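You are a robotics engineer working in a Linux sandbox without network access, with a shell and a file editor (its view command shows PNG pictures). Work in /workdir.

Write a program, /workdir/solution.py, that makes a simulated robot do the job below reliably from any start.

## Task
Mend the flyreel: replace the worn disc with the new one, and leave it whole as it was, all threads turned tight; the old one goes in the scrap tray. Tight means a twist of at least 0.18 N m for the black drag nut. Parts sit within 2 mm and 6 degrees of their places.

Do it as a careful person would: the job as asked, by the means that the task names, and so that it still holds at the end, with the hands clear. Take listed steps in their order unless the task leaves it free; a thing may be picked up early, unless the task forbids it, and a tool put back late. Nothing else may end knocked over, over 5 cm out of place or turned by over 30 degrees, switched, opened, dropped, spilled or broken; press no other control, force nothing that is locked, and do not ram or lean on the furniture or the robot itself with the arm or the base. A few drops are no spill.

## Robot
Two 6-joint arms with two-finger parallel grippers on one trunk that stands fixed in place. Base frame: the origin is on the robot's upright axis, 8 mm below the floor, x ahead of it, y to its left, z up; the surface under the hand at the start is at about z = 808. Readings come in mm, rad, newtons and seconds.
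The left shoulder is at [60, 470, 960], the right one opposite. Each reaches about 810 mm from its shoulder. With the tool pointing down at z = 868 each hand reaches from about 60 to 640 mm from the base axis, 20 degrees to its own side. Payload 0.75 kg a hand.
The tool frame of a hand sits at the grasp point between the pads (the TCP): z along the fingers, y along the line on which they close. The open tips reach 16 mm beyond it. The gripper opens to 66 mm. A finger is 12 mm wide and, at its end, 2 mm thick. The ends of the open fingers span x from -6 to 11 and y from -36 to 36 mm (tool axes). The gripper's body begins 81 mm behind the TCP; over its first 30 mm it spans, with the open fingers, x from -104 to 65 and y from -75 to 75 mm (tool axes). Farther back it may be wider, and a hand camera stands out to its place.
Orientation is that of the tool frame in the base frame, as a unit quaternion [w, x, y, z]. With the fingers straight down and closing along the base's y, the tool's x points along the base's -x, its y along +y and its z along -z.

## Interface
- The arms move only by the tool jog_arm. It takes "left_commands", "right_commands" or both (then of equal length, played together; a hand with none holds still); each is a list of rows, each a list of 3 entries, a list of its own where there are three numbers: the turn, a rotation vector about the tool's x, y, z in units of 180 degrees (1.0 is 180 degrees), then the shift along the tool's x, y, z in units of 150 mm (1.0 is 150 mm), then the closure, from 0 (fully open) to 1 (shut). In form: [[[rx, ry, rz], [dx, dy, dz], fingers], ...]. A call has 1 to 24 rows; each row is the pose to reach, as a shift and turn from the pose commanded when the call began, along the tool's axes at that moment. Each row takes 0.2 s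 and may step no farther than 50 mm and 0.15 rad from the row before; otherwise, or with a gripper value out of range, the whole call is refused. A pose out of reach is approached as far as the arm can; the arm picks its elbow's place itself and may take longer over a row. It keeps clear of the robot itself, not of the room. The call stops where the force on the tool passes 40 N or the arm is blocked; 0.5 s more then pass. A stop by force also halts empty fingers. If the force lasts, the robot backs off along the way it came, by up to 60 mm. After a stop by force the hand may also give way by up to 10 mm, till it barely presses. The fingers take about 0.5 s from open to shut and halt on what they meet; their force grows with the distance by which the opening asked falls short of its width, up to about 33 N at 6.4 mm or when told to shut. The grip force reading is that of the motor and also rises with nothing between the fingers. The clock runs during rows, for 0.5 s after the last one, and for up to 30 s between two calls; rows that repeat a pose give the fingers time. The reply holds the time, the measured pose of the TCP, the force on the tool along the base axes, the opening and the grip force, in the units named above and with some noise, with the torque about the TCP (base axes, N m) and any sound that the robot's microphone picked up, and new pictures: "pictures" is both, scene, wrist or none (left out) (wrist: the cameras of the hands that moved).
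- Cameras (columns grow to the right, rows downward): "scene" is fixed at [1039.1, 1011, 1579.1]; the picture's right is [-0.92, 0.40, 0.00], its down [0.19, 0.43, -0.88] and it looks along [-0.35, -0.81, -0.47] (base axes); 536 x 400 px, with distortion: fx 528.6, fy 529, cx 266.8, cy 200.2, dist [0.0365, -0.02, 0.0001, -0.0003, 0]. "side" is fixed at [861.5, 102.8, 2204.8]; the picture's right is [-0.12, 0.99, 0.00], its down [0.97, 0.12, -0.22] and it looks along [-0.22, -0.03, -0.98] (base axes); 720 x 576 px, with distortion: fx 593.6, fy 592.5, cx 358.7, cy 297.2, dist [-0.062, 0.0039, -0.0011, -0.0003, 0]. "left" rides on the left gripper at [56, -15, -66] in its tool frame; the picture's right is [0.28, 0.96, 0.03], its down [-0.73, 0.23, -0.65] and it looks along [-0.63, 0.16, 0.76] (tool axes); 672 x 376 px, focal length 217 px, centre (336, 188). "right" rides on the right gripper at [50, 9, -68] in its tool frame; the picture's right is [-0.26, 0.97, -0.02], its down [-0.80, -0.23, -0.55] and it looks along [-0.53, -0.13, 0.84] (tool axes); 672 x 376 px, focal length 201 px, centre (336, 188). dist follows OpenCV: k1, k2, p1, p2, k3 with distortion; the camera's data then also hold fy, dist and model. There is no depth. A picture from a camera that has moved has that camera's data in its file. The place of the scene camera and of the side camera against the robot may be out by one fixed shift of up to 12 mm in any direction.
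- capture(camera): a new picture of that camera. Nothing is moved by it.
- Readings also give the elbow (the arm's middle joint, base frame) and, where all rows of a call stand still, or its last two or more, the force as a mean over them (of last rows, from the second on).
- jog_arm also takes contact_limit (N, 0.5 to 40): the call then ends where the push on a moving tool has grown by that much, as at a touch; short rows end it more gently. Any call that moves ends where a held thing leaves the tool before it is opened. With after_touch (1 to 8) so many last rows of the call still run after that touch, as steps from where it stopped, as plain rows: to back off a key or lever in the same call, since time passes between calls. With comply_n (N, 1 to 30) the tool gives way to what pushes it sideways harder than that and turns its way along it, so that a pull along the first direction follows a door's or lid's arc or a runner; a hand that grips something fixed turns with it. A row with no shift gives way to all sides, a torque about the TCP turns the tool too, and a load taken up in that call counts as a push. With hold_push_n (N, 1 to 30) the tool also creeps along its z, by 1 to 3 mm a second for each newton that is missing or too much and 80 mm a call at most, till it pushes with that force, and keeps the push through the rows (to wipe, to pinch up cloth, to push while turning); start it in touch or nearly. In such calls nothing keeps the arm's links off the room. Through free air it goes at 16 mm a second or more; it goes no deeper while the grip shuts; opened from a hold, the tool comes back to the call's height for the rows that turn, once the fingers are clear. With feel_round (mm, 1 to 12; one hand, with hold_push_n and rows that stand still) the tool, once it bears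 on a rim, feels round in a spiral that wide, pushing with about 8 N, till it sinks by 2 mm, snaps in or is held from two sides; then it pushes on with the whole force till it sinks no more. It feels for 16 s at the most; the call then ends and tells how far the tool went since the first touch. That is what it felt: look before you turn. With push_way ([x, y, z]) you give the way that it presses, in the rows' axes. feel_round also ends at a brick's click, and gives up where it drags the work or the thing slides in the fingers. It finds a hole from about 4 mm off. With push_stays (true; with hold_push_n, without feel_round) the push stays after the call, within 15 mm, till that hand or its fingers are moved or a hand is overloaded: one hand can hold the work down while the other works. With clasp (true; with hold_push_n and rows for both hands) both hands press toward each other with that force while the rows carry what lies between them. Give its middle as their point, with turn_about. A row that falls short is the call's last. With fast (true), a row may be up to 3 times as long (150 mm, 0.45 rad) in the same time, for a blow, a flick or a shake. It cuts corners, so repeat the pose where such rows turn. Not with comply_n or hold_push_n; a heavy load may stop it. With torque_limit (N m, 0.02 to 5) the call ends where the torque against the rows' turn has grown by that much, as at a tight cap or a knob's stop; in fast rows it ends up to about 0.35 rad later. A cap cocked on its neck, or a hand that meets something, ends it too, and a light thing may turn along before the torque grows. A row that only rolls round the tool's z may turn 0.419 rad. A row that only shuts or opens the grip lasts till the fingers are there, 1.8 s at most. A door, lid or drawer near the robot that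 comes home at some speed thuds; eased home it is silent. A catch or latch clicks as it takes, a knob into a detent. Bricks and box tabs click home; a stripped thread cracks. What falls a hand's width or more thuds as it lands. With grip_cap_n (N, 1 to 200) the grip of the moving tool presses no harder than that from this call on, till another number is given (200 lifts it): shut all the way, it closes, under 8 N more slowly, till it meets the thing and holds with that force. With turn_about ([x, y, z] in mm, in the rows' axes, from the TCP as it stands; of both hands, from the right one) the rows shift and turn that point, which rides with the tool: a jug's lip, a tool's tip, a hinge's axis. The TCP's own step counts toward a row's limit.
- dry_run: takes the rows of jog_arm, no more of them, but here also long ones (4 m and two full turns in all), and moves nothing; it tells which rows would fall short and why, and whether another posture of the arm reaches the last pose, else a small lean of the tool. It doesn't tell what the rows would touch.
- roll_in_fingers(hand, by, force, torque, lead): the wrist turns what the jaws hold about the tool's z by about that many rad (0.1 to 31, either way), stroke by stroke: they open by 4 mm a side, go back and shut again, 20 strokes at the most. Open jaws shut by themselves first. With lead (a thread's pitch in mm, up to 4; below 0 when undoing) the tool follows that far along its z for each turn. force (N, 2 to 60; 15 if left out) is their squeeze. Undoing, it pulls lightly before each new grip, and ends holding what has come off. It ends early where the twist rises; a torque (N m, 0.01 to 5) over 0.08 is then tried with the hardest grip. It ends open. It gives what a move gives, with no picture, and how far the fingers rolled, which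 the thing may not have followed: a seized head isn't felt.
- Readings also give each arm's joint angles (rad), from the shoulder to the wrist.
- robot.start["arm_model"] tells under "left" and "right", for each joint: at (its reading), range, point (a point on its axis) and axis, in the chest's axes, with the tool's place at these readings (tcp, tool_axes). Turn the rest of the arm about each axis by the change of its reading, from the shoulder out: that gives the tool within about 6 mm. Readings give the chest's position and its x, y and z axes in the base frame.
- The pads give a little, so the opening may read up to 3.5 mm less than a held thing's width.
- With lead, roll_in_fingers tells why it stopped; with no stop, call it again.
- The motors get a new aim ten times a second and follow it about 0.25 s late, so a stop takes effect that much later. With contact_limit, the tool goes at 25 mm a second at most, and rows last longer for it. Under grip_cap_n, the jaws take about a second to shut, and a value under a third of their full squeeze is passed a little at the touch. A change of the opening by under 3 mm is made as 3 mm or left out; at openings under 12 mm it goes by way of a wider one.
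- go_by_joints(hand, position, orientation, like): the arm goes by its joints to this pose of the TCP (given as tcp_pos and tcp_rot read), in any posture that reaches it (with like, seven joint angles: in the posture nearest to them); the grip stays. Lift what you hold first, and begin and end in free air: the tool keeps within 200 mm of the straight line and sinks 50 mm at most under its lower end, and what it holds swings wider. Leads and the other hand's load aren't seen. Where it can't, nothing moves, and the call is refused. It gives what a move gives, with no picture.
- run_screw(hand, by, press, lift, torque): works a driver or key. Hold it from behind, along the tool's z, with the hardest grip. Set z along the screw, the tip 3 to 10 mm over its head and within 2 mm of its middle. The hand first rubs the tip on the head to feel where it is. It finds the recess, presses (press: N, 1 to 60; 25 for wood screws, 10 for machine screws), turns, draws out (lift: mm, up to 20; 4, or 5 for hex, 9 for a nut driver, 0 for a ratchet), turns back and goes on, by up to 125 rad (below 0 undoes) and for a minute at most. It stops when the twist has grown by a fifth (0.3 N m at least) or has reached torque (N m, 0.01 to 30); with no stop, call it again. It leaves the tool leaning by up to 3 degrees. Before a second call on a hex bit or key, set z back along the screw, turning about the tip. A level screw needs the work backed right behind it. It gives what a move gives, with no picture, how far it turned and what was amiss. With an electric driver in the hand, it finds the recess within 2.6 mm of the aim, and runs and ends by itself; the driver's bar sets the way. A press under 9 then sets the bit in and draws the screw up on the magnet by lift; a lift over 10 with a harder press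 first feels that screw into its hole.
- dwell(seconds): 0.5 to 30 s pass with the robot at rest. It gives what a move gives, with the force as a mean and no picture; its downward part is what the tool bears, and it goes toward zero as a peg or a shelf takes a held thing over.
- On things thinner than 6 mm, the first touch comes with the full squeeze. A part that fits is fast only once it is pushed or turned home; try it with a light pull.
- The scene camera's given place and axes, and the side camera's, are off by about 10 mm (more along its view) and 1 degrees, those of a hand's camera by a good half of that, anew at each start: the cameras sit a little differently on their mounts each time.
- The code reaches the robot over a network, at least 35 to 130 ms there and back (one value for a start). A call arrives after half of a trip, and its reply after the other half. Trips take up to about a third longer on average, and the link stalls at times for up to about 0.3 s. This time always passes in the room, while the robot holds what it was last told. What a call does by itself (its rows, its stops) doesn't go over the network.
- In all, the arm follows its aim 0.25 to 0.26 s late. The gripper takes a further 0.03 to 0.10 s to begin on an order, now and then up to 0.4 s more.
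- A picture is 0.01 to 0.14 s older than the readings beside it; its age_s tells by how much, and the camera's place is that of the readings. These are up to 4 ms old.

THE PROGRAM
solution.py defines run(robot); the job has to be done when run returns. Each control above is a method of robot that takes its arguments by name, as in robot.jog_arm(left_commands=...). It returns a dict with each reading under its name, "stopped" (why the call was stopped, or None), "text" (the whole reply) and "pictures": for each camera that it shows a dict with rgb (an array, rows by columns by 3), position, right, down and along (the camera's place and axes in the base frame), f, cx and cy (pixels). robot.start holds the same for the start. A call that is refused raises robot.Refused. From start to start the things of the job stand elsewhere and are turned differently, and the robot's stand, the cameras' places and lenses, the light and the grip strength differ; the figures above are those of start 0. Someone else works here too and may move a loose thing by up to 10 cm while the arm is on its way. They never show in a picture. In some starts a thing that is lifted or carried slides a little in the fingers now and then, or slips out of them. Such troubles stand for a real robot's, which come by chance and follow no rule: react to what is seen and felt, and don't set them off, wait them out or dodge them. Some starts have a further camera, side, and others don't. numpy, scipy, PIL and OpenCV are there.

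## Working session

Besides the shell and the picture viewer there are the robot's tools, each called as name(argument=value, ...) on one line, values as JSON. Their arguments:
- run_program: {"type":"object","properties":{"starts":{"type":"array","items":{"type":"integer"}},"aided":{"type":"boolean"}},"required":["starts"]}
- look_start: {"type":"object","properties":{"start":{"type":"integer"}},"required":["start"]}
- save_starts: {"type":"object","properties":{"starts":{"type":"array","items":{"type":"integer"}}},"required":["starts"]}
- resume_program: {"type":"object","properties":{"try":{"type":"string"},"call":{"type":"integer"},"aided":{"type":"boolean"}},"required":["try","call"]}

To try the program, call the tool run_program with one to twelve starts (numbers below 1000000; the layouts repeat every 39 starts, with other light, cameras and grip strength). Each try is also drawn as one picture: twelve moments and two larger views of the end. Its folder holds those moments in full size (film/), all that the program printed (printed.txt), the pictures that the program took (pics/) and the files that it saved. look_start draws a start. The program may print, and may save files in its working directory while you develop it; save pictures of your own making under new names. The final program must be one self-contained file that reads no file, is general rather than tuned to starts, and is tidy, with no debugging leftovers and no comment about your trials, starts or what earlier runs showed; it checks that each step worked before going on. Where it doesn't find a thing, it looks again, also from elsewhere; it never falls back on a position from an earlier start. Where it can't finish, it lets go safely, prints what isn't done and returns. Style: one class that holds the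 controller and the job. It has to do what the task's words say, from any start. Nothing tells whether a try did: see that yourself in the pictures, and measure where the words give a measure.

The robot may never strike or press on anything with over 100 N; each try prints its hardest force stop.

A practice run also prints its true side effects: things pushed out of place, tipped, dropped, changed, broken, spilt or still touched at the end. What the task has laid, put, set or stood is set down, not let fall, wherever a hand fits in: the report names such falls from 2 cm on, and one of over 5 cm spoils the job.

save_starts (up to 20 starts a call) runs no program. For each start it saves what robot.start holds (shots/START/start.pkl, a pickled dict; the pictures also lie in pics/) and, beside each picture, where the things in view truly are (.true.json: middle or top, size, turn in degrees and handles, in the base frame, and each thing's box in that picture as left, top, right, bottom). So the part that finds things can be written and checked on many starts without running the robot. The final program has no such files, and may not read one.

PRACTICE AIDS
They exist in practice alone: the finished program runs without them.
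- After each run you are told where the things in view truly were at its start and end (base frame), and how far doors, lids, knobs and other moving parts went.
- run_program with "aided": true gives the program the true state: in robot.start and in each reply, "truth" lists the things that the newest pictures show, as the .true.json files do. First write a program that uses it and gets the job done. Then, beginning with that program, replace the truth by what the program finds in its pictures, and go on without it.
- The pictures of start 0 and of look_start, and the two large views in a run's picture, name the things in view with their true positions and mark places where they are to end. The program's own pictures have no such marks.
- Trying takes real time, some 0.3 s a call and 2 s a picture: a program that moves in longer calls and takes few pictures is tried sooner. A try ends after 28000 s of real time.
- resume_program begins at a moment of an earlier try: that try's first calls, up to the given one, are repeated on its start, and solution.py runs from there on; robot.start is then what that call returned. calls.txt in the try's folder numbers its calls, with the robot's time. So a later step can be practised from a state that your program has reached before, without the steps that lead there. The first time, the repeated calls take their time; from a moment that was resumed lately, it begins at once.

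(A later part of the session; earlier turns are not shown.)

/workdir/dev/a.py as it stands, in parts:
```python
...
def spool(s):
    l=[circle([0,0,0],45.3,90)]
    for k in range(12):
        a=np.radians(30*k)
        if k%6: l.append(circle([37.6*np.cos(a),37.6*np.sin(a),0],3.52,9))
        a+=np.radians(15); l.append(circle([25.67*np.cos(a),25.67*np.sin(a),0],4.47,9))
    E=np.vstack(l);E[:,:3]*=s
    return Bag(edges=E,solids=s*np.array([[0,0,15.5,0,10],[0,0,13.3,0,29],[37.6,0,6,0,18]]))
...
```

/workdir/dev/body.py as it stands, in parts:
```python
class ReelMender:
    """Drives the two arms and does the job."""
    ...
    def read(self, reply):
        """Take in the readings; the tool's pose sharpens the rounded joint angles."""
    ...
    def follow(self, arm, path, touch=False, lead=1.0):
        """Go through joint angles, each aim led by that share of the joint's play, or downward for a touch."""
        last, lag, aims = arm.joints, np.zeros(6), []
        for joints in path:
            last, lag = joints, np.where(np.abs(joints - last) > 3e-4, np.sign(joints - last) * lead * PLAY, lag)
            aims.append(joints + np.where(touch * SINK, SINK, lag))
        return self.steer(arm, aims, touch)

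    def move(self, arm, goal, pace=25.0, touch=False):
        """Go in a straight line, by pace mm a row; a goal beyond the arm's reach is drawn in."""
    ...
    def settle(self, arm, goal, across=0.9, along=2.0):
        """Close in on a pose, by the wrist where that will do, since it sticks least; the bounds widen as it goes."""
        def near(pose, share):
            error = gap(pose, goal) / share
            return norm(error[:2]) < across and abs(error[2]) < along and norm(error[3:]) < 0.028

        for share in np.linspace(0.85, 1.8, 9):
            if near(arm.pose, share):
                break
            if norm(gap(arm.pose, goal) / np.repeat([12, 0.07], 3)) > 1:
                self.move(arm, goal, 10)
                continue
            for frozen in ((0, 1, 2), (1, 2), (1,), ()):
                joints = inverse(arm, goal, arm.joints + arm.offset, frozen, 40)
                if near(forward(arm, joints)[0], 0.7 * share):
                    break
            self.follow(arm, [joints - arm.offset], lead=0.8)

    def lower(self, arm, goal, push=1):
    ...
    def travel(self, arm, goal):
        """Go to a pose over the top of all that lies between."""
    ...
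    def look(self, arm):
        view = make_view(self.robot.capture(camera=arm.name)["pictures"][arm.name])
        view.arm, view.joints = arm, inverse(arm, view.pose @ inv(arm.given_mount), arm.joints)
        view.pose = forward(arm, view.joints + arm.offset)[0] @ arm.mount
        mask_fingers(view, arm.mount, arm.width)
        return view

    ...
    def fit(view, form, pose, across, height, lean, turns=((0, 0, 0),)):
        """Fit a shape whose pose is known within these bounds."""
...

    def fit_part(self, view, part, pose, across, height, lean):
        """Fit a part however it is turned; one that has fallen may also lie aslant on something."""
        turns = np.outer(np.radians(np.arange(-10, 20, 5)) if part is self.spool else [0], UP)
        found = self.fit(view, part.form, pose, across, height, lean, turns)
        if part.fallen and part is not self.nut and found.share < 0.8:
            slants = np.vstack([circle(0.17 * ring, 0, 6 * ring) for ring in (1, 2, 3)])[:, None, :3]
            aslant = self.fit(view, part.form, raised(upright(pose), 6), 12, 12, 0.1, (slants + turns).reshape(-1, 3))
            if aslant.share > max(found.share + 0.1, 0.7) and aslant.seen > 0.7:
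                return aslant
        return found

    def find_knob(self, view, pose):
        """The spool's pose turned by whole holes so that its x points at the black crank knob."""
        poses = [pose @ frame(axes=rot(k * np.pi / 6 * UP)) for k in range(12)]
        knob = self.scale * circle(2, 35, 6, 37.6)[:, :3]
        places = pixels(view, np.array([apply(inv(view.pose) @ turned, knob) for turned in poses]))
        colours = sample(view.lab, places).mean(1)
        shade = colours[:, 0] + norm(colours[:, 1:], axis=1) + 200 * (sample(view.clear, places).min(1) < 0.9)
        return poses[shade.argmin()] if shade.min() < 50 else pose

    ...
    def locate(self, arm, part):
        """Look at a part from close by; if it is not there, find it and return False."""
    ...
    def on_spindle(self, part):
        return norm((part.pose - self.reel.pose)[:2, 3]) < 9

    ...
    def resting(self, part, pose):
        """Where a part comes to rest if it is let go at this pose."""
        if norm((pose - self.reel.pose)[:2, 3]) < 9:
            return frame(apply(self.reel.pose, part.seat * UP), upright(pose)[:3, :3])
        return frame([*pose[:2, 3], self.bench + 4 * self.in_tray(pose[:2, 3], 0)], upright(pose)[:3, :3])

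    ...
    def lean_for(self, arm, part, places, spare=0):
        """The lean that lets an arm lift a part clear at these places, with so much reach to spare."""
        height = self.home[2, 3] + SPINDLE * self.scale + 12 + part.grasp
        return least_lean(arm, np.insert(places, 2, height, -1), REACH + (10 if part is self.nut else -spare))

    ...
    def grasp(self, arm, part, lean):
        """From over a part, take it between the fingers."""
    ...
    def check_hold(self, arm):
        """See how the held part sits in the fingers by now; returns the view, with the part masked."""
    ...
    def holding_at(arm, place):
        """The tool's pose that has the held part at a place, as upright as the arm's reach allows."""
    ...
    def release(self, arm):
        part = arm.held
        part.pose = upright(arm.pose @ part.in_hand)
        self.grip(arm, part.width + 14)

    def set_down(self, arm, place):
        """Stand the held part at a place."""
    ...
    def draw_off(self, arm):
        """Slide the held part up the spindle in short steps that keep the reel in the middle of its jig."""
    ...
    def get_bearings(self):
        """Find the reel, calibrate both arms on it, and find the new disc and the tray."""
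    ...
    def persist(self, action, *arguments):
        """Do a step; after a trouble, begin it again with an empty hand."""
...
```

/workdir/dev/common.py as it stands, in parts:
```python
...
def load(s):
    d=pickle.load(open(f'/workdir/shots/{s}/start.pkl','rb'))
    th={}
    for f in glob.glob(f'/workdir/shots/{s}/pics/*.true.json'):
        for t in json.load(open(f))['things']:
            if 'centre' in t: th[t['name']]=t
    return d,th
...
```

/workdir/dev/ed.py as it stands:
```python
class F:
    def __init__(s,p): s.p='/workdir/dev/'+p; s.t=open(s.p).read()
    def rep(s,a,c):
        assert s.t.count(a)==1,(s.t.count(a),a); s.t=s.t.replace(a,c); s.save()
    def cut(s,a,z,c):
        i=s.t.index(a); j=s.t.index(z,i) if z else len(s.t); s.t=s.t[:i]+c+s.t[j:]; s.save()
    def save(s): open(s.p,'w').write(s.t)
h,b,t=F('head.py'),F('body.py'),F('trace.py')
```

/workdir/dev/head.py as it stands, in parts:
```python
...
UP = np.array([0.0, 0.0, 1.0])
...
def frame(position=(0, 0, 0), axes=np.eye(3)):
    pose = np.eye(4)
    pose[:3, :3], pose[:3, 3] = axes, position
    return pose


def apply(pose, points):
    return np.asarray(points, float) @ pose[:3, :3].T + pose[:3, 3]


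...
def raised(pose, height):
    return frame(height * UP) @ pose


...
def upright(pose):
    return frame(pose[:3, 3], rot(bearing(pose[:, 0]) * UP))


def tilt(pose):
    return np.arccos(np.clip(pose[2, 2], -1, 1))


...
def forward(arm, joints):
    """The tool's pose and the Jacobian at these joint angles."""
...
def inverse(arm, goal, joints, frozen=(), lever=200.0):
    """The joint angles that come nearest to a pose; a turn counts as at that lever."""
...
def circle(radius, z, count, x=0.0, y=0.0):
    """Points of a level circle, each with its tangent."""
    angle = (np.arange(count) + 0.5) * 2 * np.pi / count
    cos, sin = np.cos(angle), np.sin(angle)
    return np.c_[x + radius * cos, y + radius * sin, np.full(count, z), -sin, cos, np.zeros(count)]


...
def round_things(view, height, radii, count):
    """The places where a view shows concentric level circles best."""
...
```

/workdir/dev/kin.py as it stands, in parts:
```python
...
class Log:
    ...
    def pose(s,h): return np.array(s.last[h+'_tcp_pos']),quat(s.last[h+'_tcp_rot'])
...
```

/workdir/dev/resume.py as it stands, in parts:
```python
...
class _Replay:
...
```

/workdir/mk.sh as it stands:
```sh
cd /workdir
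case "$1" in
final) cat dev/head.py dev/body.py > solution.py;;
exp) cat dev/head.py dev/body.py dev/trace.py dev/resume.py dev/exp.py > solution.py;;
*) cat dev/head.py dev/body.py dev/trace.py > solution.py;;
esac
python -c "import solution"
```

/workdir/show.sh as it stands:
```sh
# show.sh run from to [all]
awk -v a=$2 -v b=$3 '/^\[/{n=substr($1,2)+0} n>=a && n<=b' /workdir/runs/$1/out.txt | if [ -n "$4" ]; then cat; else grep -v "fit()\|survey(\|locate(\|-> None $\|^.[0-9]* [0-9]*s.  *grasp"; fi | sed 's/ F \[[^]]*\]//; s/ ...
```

```bash
cd /workdir/dev && cat > exp.py <<'E'
RUN, CALL = '041_start1016', 239
def true_of(m, key):
    t = next((t for c in ('side', 'left') for t in m.robot.capture(camera=c).get('truth', []) if key in t['name'] and 'tilt' in t), None)
    return t and (t['centre'], t['tilt'])
def experiment(m, a):
    m.spool.pose = frame([360.4, 107.3, m.bench]); m.nut.pose = frame([556, 197, m.bench])
    m.worn.pose = frame([454.3, 150.9, 807]); m.worn.fallen = True
    for part, key, ways in ((m.spool, 'gold', ((100, 3.0), (85, 3.3), (68, 3.6), (52, 3.6), (35, 3.6))),
                            (m.worn, 'worn', ((50, 1.8), (40, -1.5), (80, -1.5), (28, -1.5), (15, -1.5), (7, -1.5))),
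                            (m.nut, 'drag nut', ((70, 0.9), (52, 0.9), (30, 0.9), (10, 0.9)))):
        try:
            for d, way in ways + ((None, None),):
                def take():
                    if not (m.locate(a, part) or m.locate(a, part)): raise InterruptedError('not located')
                    m.grasp(a, part, m.lean_for(a, part, [part.pose[:2, 3], m.home[:2, 3]]).max())
                    if m.on_spindle(part): m.draw_off(a)
                    m.travel(a, m.holding_at(a, m.home[:3, 3] + [(d or 100) * np.cos(way or 3), (d or 100) * np.sin(way or 3), 72 + 10 * (part is m.worn)]))
                    m.check_hold(a)
                m.hunt = lambda p: (_ for _ in ()).throw(RuntimeError('not seen'))
                m.persist(take)
                print('SUM', key, 'held', true_of(m, key))
                if d is None: m.set_down(a, np.r_[{'gold': [360, 107], 'worn': [427, 230], 'drag nut': [556, 197]}[key], m.bench + 4 * (key == 'worn')]); break
                m.release(a); part.pose = m.resting(part, part.pose); part.fallen = True
                m.robot.dwell(seconds=1.5); print('SUM', key, 'dropped at', d, '@%d' % m.robot.n, true_of(m, key))
        except RuntimeError as e: print('SUM', key, 'LOST', e, true_of(m, key))
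E
cd .. && sh mk.sh exp
```

```text
(no output)
```

resume_program(try="041_start1016", call=239, aided=true)

```text
start 1016: the program ran to its end; ended at 1011 s after 562 calls; force stops 56, the hardest at 55 N; side effects: none; picture: runs/044_start1016/film.png
truly, at the start (base frame, mm): new disc middle [497.0, -141.0, 804.0], turned 103.0 degrees; gold fly spool middle [476.0, 91.0, 834.0], turned 2.0 degrees; black drag nut middle [476.0, 91.0, 861.0], turned -28.0 degrees; scrap tray top [432.0, 230.0, 799.0], turned -75.0 degrees; scrap tray middle [432.0, 230.0, 807.0], turned -75.0 degrees; fly reel frame middle [483.0, 91.0, 831.0], turned -178.0 degrees; sponge middle [662.0, -30.0, 814.0]; pliers middle [622.0, 211.0, 803.0], turned -93.0 degrees; marker pen middle [583.0, -285.0, 805.0], turned -30.0 degrees; reel clicker button middle [746.0, 51.0, 1015.0], slid to -0.0 (shut 0.0, open 12.0)
truly, at the end (base frame, mm): new disc middle [497.0, -141.0, 804.0], turned 103.0 degrees; gold fly spool middle [362.0, 108.0, 819.0], turned 22.0 degrees; black drag nut middle [441.0, 79.0, 816.0], turned 39.0 degrees; worn disc middle [463.0, 61.0, 838.0], turned 142.0 degrees; scrap tray top [432.0, 231.0, 799.0], turned -75.0 degrees; fly reel frame middle [479.0, 90.0, 836.0], turned -175.0 degrees; scrap tray middle [432.0, 231.0, 807.0], turned -75.0 degrees; pliers middle [622.0, 211.0, 803.0], turned -93.0 degrees; sponge middle [662.0, -31.0, 814.0]; reel clicker button middle [746.0, 51.0, 1015.0], slid to -0.0 (shut 0.0, open 12.0); star reel clamp middle [832.0, 144.0, 903.0], turned to 0.0 degrees (shut 0.0, open 90.0); reel spool middle [843.0, 54.0, 972.0], turned to 0.0 degrees (shut 0.0, open 360.0); big game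 fishing reel middle [860.0, 54.0, 972.0], turned -88.0 degrees; wing reel clamp middle [837.0, -31.0, 895.0], turned to 0.0 degrees (shut 0.0, open 90.0); brass hose clip middle [853.0, 244.0, 811.0], turned -101.0 degrees; black clamp disc middle [895.0, 246.0, 1007.0], turned -88.0 degrees
truly, parts that move: reel clicker button slides from 0 (shut) to 12 (open) mm: -0 at the start, -0 to -0 on the way, -0 at the end; star reel clamp turns from 0 (shut) to 90 (open) degrees: 0 at the start, 0 to 0 on the way, 0 at the end; reel spool turns from 0 (shut) to 360 (open) degrees: 0 at the start, 0 to 0 on the way, 0 at the end; wing reel clamp turns from 0 (shut) to 90 (open) degrees: 0 at the start, 0 to 0 on the way, 0 at the end; drive motor slides from 0 (shut) to 30 (open) mm: 0 at the start, 0 to 0 on the way, 0 at the end; driver trigger slides from 0 (shut) to 7 (open) mm: -0 at the start, -0 to -0 on the way, -0 at the end
```

```bash
cd /workdir && grep "^SUM\|^Trouble\|##\|Error" runs/044*/out.txt | cut -c1-130 | uniq -c | head -50
```

```text
      1 SUM gold held ([376.0, 104.0, 898.0], 0)
      1 SUM gold dropped at 100 @261 ([360.0, 106.0, 819.0], 0)
      1 SUM gold held ([392.0, 78.0, 895.0], 0)
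      1 SUM gold dropped at 85 @281 ([383.0, 78.0, 829.0], 12)
      1 SUM gold held ([415.0, 62.0, 896.0], 0)
      1 SUM gold dropped at 68 @301 ([386.0, 49.0, 828.0], 11)
      1 SUM gold held ([431.0, 69.0, 894.0], 0)
      1 SUM gold dropped at 52 @332 ([365.0, 57.0, 819.0], 0)
      1 SUM gold held ([446.0, 76.0, 895.0], 1)
      1 SUM gold dropped at 35 @361 ([395.0, 58.0, 829.0], 13)
      1 SUM gold held ([375.0, 105.0, 895.0], 0)
      1 SUM worn held ([463.0, 137.0, 891.0], 1)
      1 SUM worn dropped at 50 @418 ([464.0, 137.0, 821.0], 0)
      1 SUM worn held ([478.0, 47.0, 888.0], 2)
      1 SUM worn dropped at 40 @438 ([480.0, 14.0, 814.0], 18)
      1 [463] ## jog_arm stopped in row 9 (left hand): the held thing left the tool; the commanded pose is now the measured one []
      1 Trouble: the worn disc slipped out of the fingers
      1 SUM worn held ([482.0, 11.0, 891.0], 1)
      1 SUM worn dropped at 80 @490 ([483.0, 5.0, 809.0], 9)
      1 SUM worn held ([480.0, 65.0, 890.0], 1)
      1 SUM worn dropped at 28 @510 ([479.0, 64.0, 838.0], 56)
      1 [524] ## jog_arm None ['left hand out of reach, approached as far as the arm can: row 15 (row 15: joint 2 at its end (1 is at the 
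      1 [525] ## jog_arm None ['left hand out of reach, approached as far as the arm can: row 1 (row 1: joint 2 at its end (1 is at the sh
      1 [526] ## jog_arm None ['left hand out of reach, approached as far as the arm can: row 1 (row 1: joint 2 at its end (1 is at the sh
      1 [527] ## jog_arm None ['left hand out of reach, approached as far as the arm can: row 1 (row 1: joint 2 at its end (1 is at the sh
      1 [528] ## jog_arm None ['left hand out of reach, approached as far as the arm can: row 1 (row 1: joint 2 at its end (1 is at the sh
      1 [529] ## jog_arm None ['left hand out of reach, approached as far as the arm can: row 1 (row 1: joint 2 at its end (1 is at the sh
      1 [530] ## jog_arm None ['left hand out of reach, approached as far as the arm can: row 1 (row 1: joint 2 at its end (1 is at the sh
      1 [531] ## jog_arm None ['left hand out of reach, approached as far as the arm can: row 1 (row 1: joint 2 at its end (1 is at the sh
      1 [532] ## jog_arm None ['left hand out of reach, approached as far as the arm can: row 1 (row 1: joint 2 at its end (1 is at the sh
      1 [533] ## jog_arm None ['left hand out of reach, approached as far as the arm can: row 1 (row 1: joint 2 at its end (1 is at the sh
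      1 [534] ## jog_arm None ['left hand out of reach, approached as far as the arm can: row 1 (row 1: joint 2 at its end (1 is at the sh
      1 [536] ## jog_arm None ['left hand out of reach, approached as far as the arm can: row 1 (row 1: joint 2 at its end (1 is at the sh
      1 Trouble: not located
      1 [544] ## jog_arm None ['left hand out of reach, approached as far as the arm can: row 1 (row 1: joint 2 at its end (1 is at the sh
      1 [546] ## jog_arm None ['left hand out of reach, approached as far as the arm can: row 2 (row 2: joint 2 at its end (1 is at the sh
      1 [552] locate(left, worn disc) !!! RuntimeError('not seen')
      1 SUM worn LOST not seen ([478.0, 64.0, 836.0], 53)
      1 [555] ## jog_arm None ["left hand out of reach, approached as far as the arm can: row 2 (row 2: the arm can't take that pose from 
      1 [556] ## jog_arm None ["left hand out of reach, approached as far as the arm can: row 1 (row 1: the arm can't take that pose from 
      1 Trouble: row 1 steps farther than a row can; nothing moved
      1 [559] ## jog_arm None ["left hand out of reach, approached as far as the arm can: row 1 (row 1: the arm can't take that pose from 
      1 [560] ## jog_arm None ["left hand out of reach, approached as far as the arm can: row 1 (row 1: the arm can't take that pose from 
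      1 [561] ## jog_arm None ["left hand out of reach, approached as far as the arm can: row 1 (row 1: the arm can't take that pose from 
      1 SUM drag nut held ([514.0, 146.0, 874.0], 1)
      1 SUM drag nut dropped at 70 @597 ([578.0, 262.0, 805.0], 180)
      1 [619] grasp(left, drag nut, 0.00) !!! InterruptedError('the drag nut is no longer under the hand')
      1 Trouble: the drag nut is no longer under the hand
      1 SUM drag nut held ([511.0, 129.0, 885.0], 179)
      1 SUM drag nut dropped at 52 @640 ([554.0, 205.0, 805.0], 180)
```

```bash
cd /workdir && sh show.sh 044_start1016 511 553 all | grep -v "##\|TRUE" | cut -c1-110 | head -24; echo; grep "^SUM\|^Trouble\|##\|Error" runs/044*/out.txt | awk '/nut dropped at 52/{p=1} p' | sed 's/^\[[0-9]*\] ## jog_arm stopped in row [0-9]*/stop/' | cut -c1-70 | uniq -c | head -30; python - <<'E'
import pickle,cv2,numpy as np
log=pickle.load(open('/workdir/runs/044_start1016/log.pkl','rb'))
print([n for n,(k,a,r) in enumerate(log) if r.get('stopped') and 'force' in r['stopped']])
for n in (520,523,524,534,544,554,555,556): print(n,log[n][2].get('left_tcp_pos'),log[n][2].get('left_joint angles'))
ims=[]
C=[n for n,(k,a,r) in enumerate(log) if k=='capture' and a['camera']=='left']
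for n in [c for c in C if c>512][:2]+[c for c in C if c>590][:2][1:]+C[-3:-2]:
    im=cv2.imdecode(log[n][2]['pictures']['left']['rgb'],1)[:,:,::-1].copy(); cv2.putText(im,str(n),(5,25),0,.8,(255,255,255),2); ims.append(im)
cv2.imwrite('/workdir/dev/v_044.png',np.vstack([np.hstack(ims[i:i+2]) for i in range(0,4,2)]))
E
```

```text
[511 675s] locate(left, worn disc)
[515] fit() -> share 0.20 seen 1.00 [487.5 54.4 799.2] tilt 0.1 
[515] fit() -> share 0.33 seen 1.00 [479.2 63.8 816.4] tilt 30.3 
[515 682s] look_around(left, [477. 63.4 796.5])
[523] scan(.., worn disc, 796.51, 796.51) -> [662.7 -65.2 782.9] 
[523 692s] locate(left, worn disc)
[535] fit() -> share 0.00 seen 0.00 [652. -73.1 782.2] tilt 38.9 
[535] fit() -> share 0.00 seen 0.00 [672.2 -55.8 800.9] tilt 29.2 
[535 710s] look_around(left, [662.7 -65.2 782.9])
[542] scan(.., worn disc, 796.51, 782.93) -> [ 679.4 -118.6 821.2] 
Trouble: not located
[542 718s] empty_hand()
[542] empty_hand() -> None 
[543 718s] locate(left, worn disc)
[545] fit() -> share 0.24 seen 0.56 [ 684.8 -124.8 819.5] tilt 25.3 
[545] fit() -> share 0.42 seen 1.00 [ 691.4 -116.1 826.2] tilt 10.3 
[545 722s] look_around(left, [ 679.4 -118.6 821.2])
[552] scan(.., worn disc, 796.51, 821.17) -> None 
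[552] locate(left, worn disc) !!! RuntimeError('not seen')
SUM worn LOST not seen ([478.0, 64.0, 836.0], 53)

      1 SUM drag nut dropped at 52 @640 ([554.0, 205.0, 805.0], 180)
      1 SUM drag nut held ([496.0, 109.0, 883.0], 180)
      1 SUM drag nut dropped at 30 @672 ([493.0, 119.0, 815.0], 180)
      1 stop (left hand): the force on the tool passed its limit at 43 N (the 
      1 stop (left hand): the force on the tool passed its limit at 46 N (the 
      1 stop (left hand): the force on the tool passed its limit at 40 N (the 
      1 stop (left hand): the force on the tool passed its limit at 46 N (the 
      1 stop (left hand): the force on the tool passed its limit at 40 N (the 
      1 stop (left hand): the force on the tool passed its limit at 49 N (the 
      1 stop (left hand): the force on the tool passed its limit at 54 N (the 
      1 stop (left hand): the force on the tool passed its limit at 43 N (the 
      1 stop (left hand): the force on the tool passed its limit at 52 N (the 
      1 stop (left hand): the force on the tool passed its limit at 43 N (the 
      1 stop (left hand): the force on the tool passed its limit at 52 N (the 
      2 stop (left hand): the force on the tool passed its limit at 55 N (the 
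      2 stop (left hand): the force on the tool passed its limit at 53 N (the 
      1 stop (left hand): the force on the tool passed its limit at 40 N (the 
      1 stop (left hand): the force on the tool passed its limit at 48 N (the 
      1 stop (left hand): the force on the tool passed its limit at 46 N (the 
      1 stop (left hand): the force on the tool passed its limit at 50 N (the 
      1 stop (left hand): the force on the tool passed its limit at 45 N (the 
      1 stop (left hand): the force on the tool passed its limit at 43 N (the 
      1 stop (left hand): the force on the tool passed its limit at 47 N (the 
      1 stop (left hand): the force on the tool passed its limit at 44 N (the 
      4 stop (left hand): the force on the tool passed its limit at 40 N (the 
      1 stop (left hand): the force on the tool passed its limit at 45 N (the 
      4 stop (left hand): the force on the tool passed its limit at 40 N (the 
      1 stop (left hand): the force on the tool passed its limit at 45 N (the 
      4 stop (left hand): the force on the tool passed its limit at 40 N (the 
      1 stop (left hand): the force on the tool passed its limit at 41 N (the 
[691, 692, 693, 694, 695, 696, 697, 698, 699, 701, 702, 703, 704, 705, 706, 707, 708, 709, 710, 712, 726, 727, 728, 730, 733, 734, 735, 736, 737, 738, 740, 742, 743, 744, 745, 746, 747, 748, 749, 750, 752, 753, 754, 755, 756, 757, 758, 759, 760, 762, 763, 764, 765, 766, 769, 770]
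520 [480.6, 69.5, 959.1] [0.742, 0.803, 0.0, 0.665, 0.052, 1.548, -1.991]
523 None None
524 [663.9, -39.5, 899.0] [0.702, 1.223, 0.0, 0.583, 0.106, -0.049, -0.056]
534 [664.2, -36.3, 888.2] [0.7, 1.23, 0.0, 0.614, 0.077, -0.099, -0.024]
544 [663.3, -37.0, 887.3] [0.702, 1.23, 0.0, 0.616, 0.117, -0.099, -0.031]
554 None None
555 [637.5, -33.7, 865.4] [0.719, 1.126, 0.0, 0.801, 0.405, -0.021, -0.347]
556 [636.0, -32.6, 865.0] [0.719, 1.117, 0.0, 0.813, 0.494, -0.012, -0.442]
```

View /workdir/dev/v_044.png

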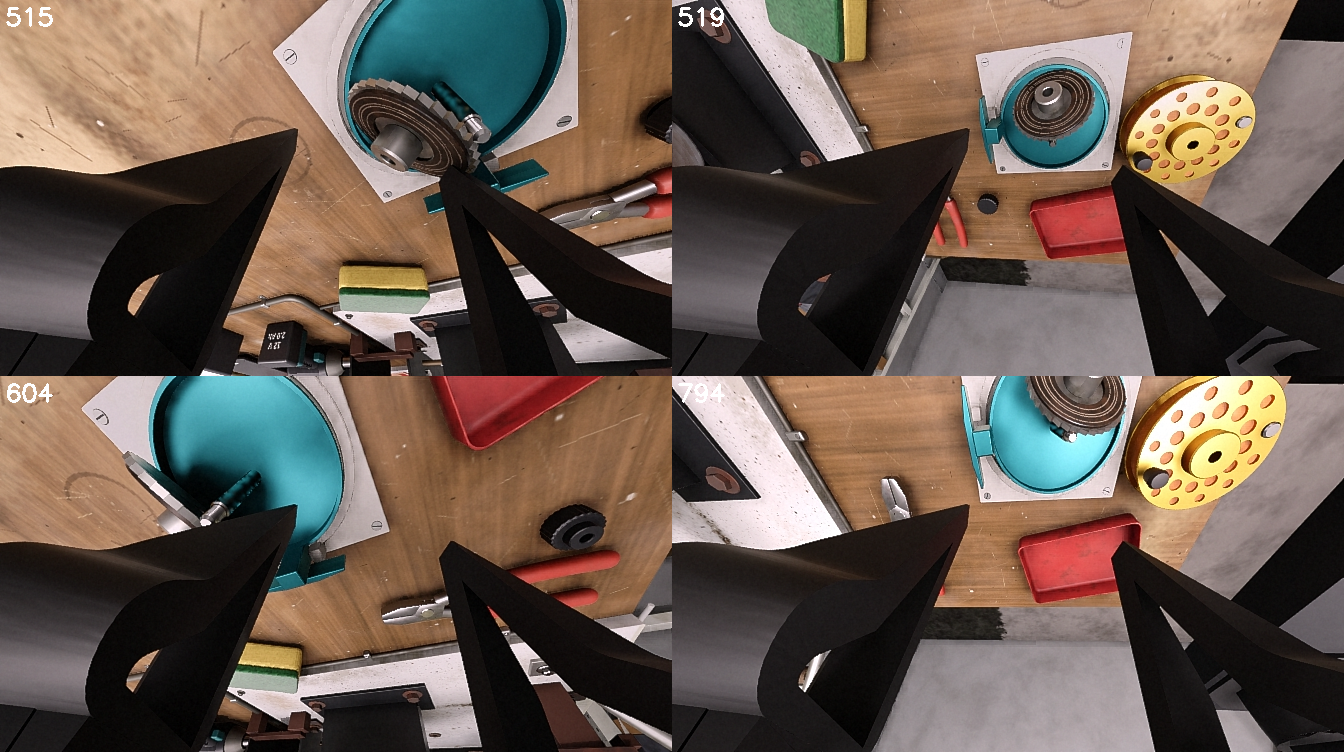

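```bash
cd /workdir && cat dev/head.py dev/body.py > dev/cur.py && cat > dev/s5.py <<'E'
import pickle,numpy as np,sys,cv2,glob,re
sys.path.insert(0,'/workdir/dev')
from cur import *
from multiprocessing import Pool
exec(open('dev/resume.py').read().split('def run')[0])
def job(arg):
    d,part_no=arg
    cv2.setNumThreads(1)
    log=pickle.load(open(d+'/log.pkl','rb')); m=ReelMender(_Replay(log,Exception))
    m.foot_bearing=lambda:0
    m.get_bearings()
    ns=[n for n,(k,a,r) in enumerate(log) if k=='capture' and a['camera']!='side' and r['pictures'][a['camera']]['position'][2]>m.bench+(150 if '044' in d else 260) and (n>240 or '044' not in d)]
    out=[]
    for n in ns[part_no%3::3]:
        k,a,r=log[n]; arm=m.arms[a['camera']=='right']
        m.read(next(x[2] for x in log[n::-1] if x[0]=='jog_arm' or x[0]=='start'))
        if arm.width<60: continue
        m.robot.n=n-1; v=m.look(arm); T={t['name']:t for t in r['truth']}
        part=m.spool if part_no>2 else m.worn; part.fallen=True
        for place in round_things(v,m.bench+part.ring_height,part.rings,4):
            f=m.fit_part(v,part,frame([*place,m.bench]),6,1,0.03)
            if f.share*min(1,f.seen/.8)<=0.55: continue
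            c=apply(f.pose,part.height/2*UP)
            near=min([(norm(c-t['centre']),t['name'],t.get('tilt')) for t in T.values() if 'centre' in t and any(s in t['name'] for s in (['gold'] if part_no>2 else ['new d','worn']))]+[(999,'',0)])
            out.append((d[5:],n,part.name,round(f.share,2),round(f.seen,2),int(np.degrees(tilt(f.pose))),int(norm(f.relative[:3,3])),int(f.pose[2,3]-part.radius*np.sin(tilt(f.pose))-m.bench),int(near[0]),near[2]))
    return out
if __name__=='__main__':
    ds=['runs/044_start1016']+sorted(glob.glob('runs/041*'))
    with Pool(6) as P: R=sum(P.map(job,[(d,k) for d in ds for k in range(6 if '044' in d else 4)],1),[])
    print(len(R)); f=lambda r:' '.join(map(str,r))
    print('run n part share seen tilt dist low miss truetilt\nFALSE'); [print(f(r)) for r in sorted(R,key=lambda r:-r[3]) if r[8]>25 and r[5]>4][:0]
    print('flat false',[f(r[1:5]) for r in R if r[8]>25 and r[5]<=4][:8])
    A=np.array([r[3:] for r in R if r[8]<=25 and r[9]>5],float); np.set_printoptions(suppress=True,precision=2); print('TRUE slanted',len(A)); print(np.percentile(A,[0,10,50,90,100],axis=0))
E
OMP_NUM_THREADS=1 OPENBLAS_NUM_THREADS=1 python dev/s5.py 2>&1 | tail -42 | cut -c1-200
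```

```text
Still running in the background as job /tmp/bash_jobs.1000/afbd54fe7fdb (pid 11131).
```

```bash
cat /tmp/bash_jobs.1000/afbd54fe7fdb/stdout | sed 's/_start/ /; s/worn disc/w/' | cut -c1-220
```

```text
041 1028 221 w 0.81 1.01 40 552 -33 329 0
041 3017 229 w 0.81 1.0 34 617 -25 329 0
041 3017 53 w 0.81 1.0 40 534 -29 327 0
041 3023 209 spool 0.81 0.94 36 530 -7 180 0
041 4022 50 w 0.81 0.84 34 678 -34 389 0
044 1016 306 w 0.8 0.73 31 267 5 122 21
041 3017 17 w 0.8 1.0 40 493 -29 329 0
041 3017 12 spool 0.8 1.0 42 543 -45 218 0
044 1016 447 spool 0.79 1.0 39 306 -10 152 0
041 1004 225 w 0.79 0.99 34 636 -31 303 0
041 1016 445 w 0.79 1.0 34 521 -1 146 22
041 1016 11 w 0.78 1.01 38 589 -5 242 0
041 1016 182 w 0.78 1.0 37 520 -2 366 0
041 1016 637 w 0.78 1.0 37 518 -2 147 22
041 1016 749 spool 0.78 1.0 38 570 -11 466 0
041 3017 232 w 0.76 1.0 39 536 -29 328 0
041 3017 55 w 0.76 1.0 42 500 -29 328 0
041 3023 50 w 0.76 1.0 36 560 -1 296 0
044 1016 367 w 0.75 0.91 32 275 -9 151 21
041 1016 691 w 0.75 1.0 34 522 -2 147 22
041 1028 50 w 0.75 0.98 35 632 -31 331 0
041 3017 50 w 0.75 1.0 34 617 -25 328 0
041 3023 173 w 0.75 1.01 36 564 -3 296 0
044 1016 523 w 0.74 1.0 38 371 -35 185 0
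041 1016 473 w 0.74 1.0 36 514 0 143 22
041 1028 14 w 0.74 1.0 39 548 -32 330 0
041 1016 719 w 0.73 1.0 35 526 -4 152 22
041 1016 11 spool 0.73 1.0 45 588 -45 215 0
041 1028 55 w 0.73 1.01 42 512 -30 327 0
041 1004 153 w 0.72 1.0 36 604 -27 409 0
041 3017 234 w 0.71 1.0 41 496 -28 328 0
044 1016 337 w 0.7 0.73 32 285 -6 148 21
041 1016 324 w 0.7 1.0 33 519 0 145 22
041 1016 48 spool 0.7 1.0 35 568 -32 217 0
041 1028 11 w 0.7 1.0 33 624 -25 328 0
flat false []
TRUE slanted 57
[[  0.71   0.81  11.   147.   -11.     1.    11.  ]
 [  0.74   0.92  12.   177.6   -4.4    2.    12.6 ]
 [  0.8    1.    20.   340.     0.     3.    22.  ]
 [  0.96   1.    22.   432.     0.4    5.4   22.  ]
 [  0.99   1.01  23.   462.     1.    11.    22.  ]]
```

```bash
cd /workdir && grep -l "passed its limit" runs/03[4-9]*/out.txt runs/04[01]*/out.txt; cd dev && python - <<'E'
from ed import *
b.cut('''    def fit_part(self''','''    def find_knob(self''','''    def fit_part(self, view, part, pose, across, height, lean):
        """Fit a part however it is turned; from close by, a fallen one is also sought lying aslant on something."""
        turns = np.outer(np.radians(np.arange(-10, 20, 5)) if part is self.spool else [0], UP)
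        level = self.fit(view, part.form, pose, across, height, lean, turns)
        if not part.fallen or part is self.nut or level.share > 0.8 or norm((pose - view.pose)[:3, 3]) > 260:
            return level
        slants = np.vstack([circle(0.16 * ring, 0, 6 * ring) for ring in (1, 2, 3)])[:, None, :3]
        found = self.fit(view, part.form, raised(upright(pose), 6), 12, 12, 0.1, (slants + turns).reshape(-1, 3))
        eye = inv(found.relative)[:3, 3]
        plain = found.seen > 0.7 and eye[2] > 0.6 * norm(eye) and tilt(found.pose) < 0.52
        return found if plain and found.share > max(level.share + 0.1, 0.7) else level

''')
b.rep('''                self.move(arm, goal, 10)
                continue
            for frozen in ((0, 1, 2), (1, 2), (1,), ()):
                joints = inverse(arm, goal, arm.joints + arm.offset, frozen, 40)
                if near(forward(arm, joints)[0], 0.7 * share):
                    break
            self.follow(arm, [joints - arm.offset], lead=0.8)
''','''                free = self.move(arm, goal, 10)
            else:
                for frozen in ((0, 1, 2), (1, 2), (1,), ()):
                    joints = inverse(arm, goal, arm.joints + arm.offset, frozen, 40)
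                    if near(forward(arm, joints)[0], 0.7 * share):
                        break
                free = self.follow(arm, [joints - arm.offset], lead=0.8)
            if not free:
                raise InterruptedError(f"the {arm.name} hand ran into something")
''')
e=F('exp.py')
e.cut("    for part, key, ways in","        try:","""    for part, key, ways in ((m.spool, 'gold', ((85, 3.3), (72, 4.2), (35, 3.6))),
                            (m.worn, 'worn', ((62, 1.8), (40, -1.5), (80, -1.5), (95, 1.9), (60, -0.7), (28, -1.5)))):
""")
e.rep("                m.hunt = lambda p: (_ for _ in ()).throw(RuntimeError('not seen'))\n","")
E
cd .. && sh mk.sh exp
```

```text
(no output)
```

resume_program(try="041_start1016", call=239, aided=true)

```text
start 1016: the program ran to its end; ended at 670 s after 302 calls; force stops 0; side effects: the hand isn't clear of fly disc worn; picture: runs/045_start1016/film.png
truly, at the start (base frame, mm): new disc middle [497.0, -141.0, 804.0], turned 103.0 degrees; gold fly spool middle [476.0, 91.0, 834.0], turned 2.0 degrees; black drag nut middle [476.0, 91.0, 861.0], turned -28.0 degrees; scrap tray top [432.0, 230.0, 799.0], turned -75.0 degrees; scrap tray middle [432.0, 230.0, 807.0], turned -75.0 degrees; fly reel frame middle [483.0, 91.0, 831.0], turned -178.0 degrees; sponge middle [662.0, -30.0, 814.0]; pliers middle [622.0, 211.0, 803.0], turned -93.0 degrees; marker pen middle [583.0, -285.0, 805.0], turned -30.0 degrees; reel clicker button middle [746.0, 51.0, 1015.0], slid to -0.0 (shut 0.0, open 12.0)
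truly, at the end (base frame, mm): new disc middle [497.0, -141.0, 804.0], turned 103.0 degrees; gold fly spool middle [363.0, 108.0, 819.0], turned -12.0 degrees; black drag nut middle [558.0, 199.0, 805.0], turned -58.0 degrees; worn disc middle [431.0, 230.0, 808.0], turned -155.0 degrees; scrap tray top [431.0, 234.0, 799.0], turned -75.0 degrees; scrap tray middle [431.0, 234.0, 807.0], turned -75.0 degrees; fly reel frame middle [483.0, 92.0, 831.0], turned -178.0 degrees; pliers middle [622.0, 211.0, 803.0], turned -93.0 degrees; sponge middle [662.0, -30.0, 814.0]; reel clicker button middle [746.0, 51.0, 1015.0], slid to -0.0 (shut 0.0, open 12.0); star reel clamp middle [832.0, 144.0, 903.0], turned to 0.0 degrees (shut 0.0, open 90.0); brass hose clip middle [853.0, 244.0, 811.0], turned -101.0 degrees
truly, parts that move: reel clicker button slides from 0 (shut) to 12 (open) mm: -0 at the start, -0 to -0 on the way, -0 at the end; star reel clamp turns from 0 (shut) to 90 (open) degrees: 0 at the start, 0 to 0 on the way, 0 at the end; reel spool turns from 0 (shut) to 360 (open) degrees: 0 at the start, 0 to 0 on the way, 0 at the end; wing reel clamp turns from 0 (shut) to 90 (open) degrees: 0 at the start, 0 to 0 on the way, 0 at the end; drive motor slides from 0 (shut) to 30 (open) mm: 0 at the start, 0 to 0 on the way, 0 at the end
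```

```bash
cd /workdir && grep "^SUM\|^Trouble\|##\|Error" runs/045*/out.txt | cut -c1-110 | uniq | head -36
```

```text
SUM gold held ([392.0, 77.0, 894.0], 0)
SUM gold dropped at 85 @259 ([385.0, 78.0, 829.0], 12)
SUM gold held ([441.0, 26.0, 896.0], 0)
SUM gold dropped at 72 @282 ([433.0, 4.0, 828.0], 12)
SUM gold held ([445.0, 78.0, 894.0], 0)
SUM gold dropped at 35 @314 ([394.0, 62.0, 829.0], 13)
SUM gold held ([373.0, 103.0, 897.0], 0)
SUM worn held ([461.0, 151.0, 890.0], 1)
SUM worn dropped at 62 @372 ([457.0, 160.0, 814.0], 20)
SUM worn held ([480.0, 50.0, 887.0], 1)
SUM worn dropped at 40 @392 ([483.0, 47.0, 821.0], 0)
SUM worn held ([478.0, 9.0, 887.0], 4)
SUM worn dropped at 80 @416 ([479.0, 6.0, 809.0], 10)
SUM worn held ([441.0, 180.0, 894.0], 2)
SUM worn dropped at 95 @439 ([426.0, 230.0, 808.0], 0)
SUM worn held ([521.0, 51.0, 886.0], 9)
SUM worn dropped at 60 @471 ([546.0, -10.0, 804.0], 0)
SUM worn held ([479.0, 62.0, 891.0], 1)
SUM worn dropped at 28 @504 ([482.0, 16.0, 814.0], 18)
SUM worn held ([378.0, 105.0, 894.0], 1)
```

```bash
cd /workdir && sh mk.sh final && cp solution.py dev/final_046.py && awk 'length>120' solution.py; grep -n "truth\|open(\|pickle\|imwrite" solution.py; python -m pyflakes solution.py 2>&1 | head; wc solution.py
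```

```text
python3.13: No module named pyflakes
 1293  7856 65136 solution.py
```

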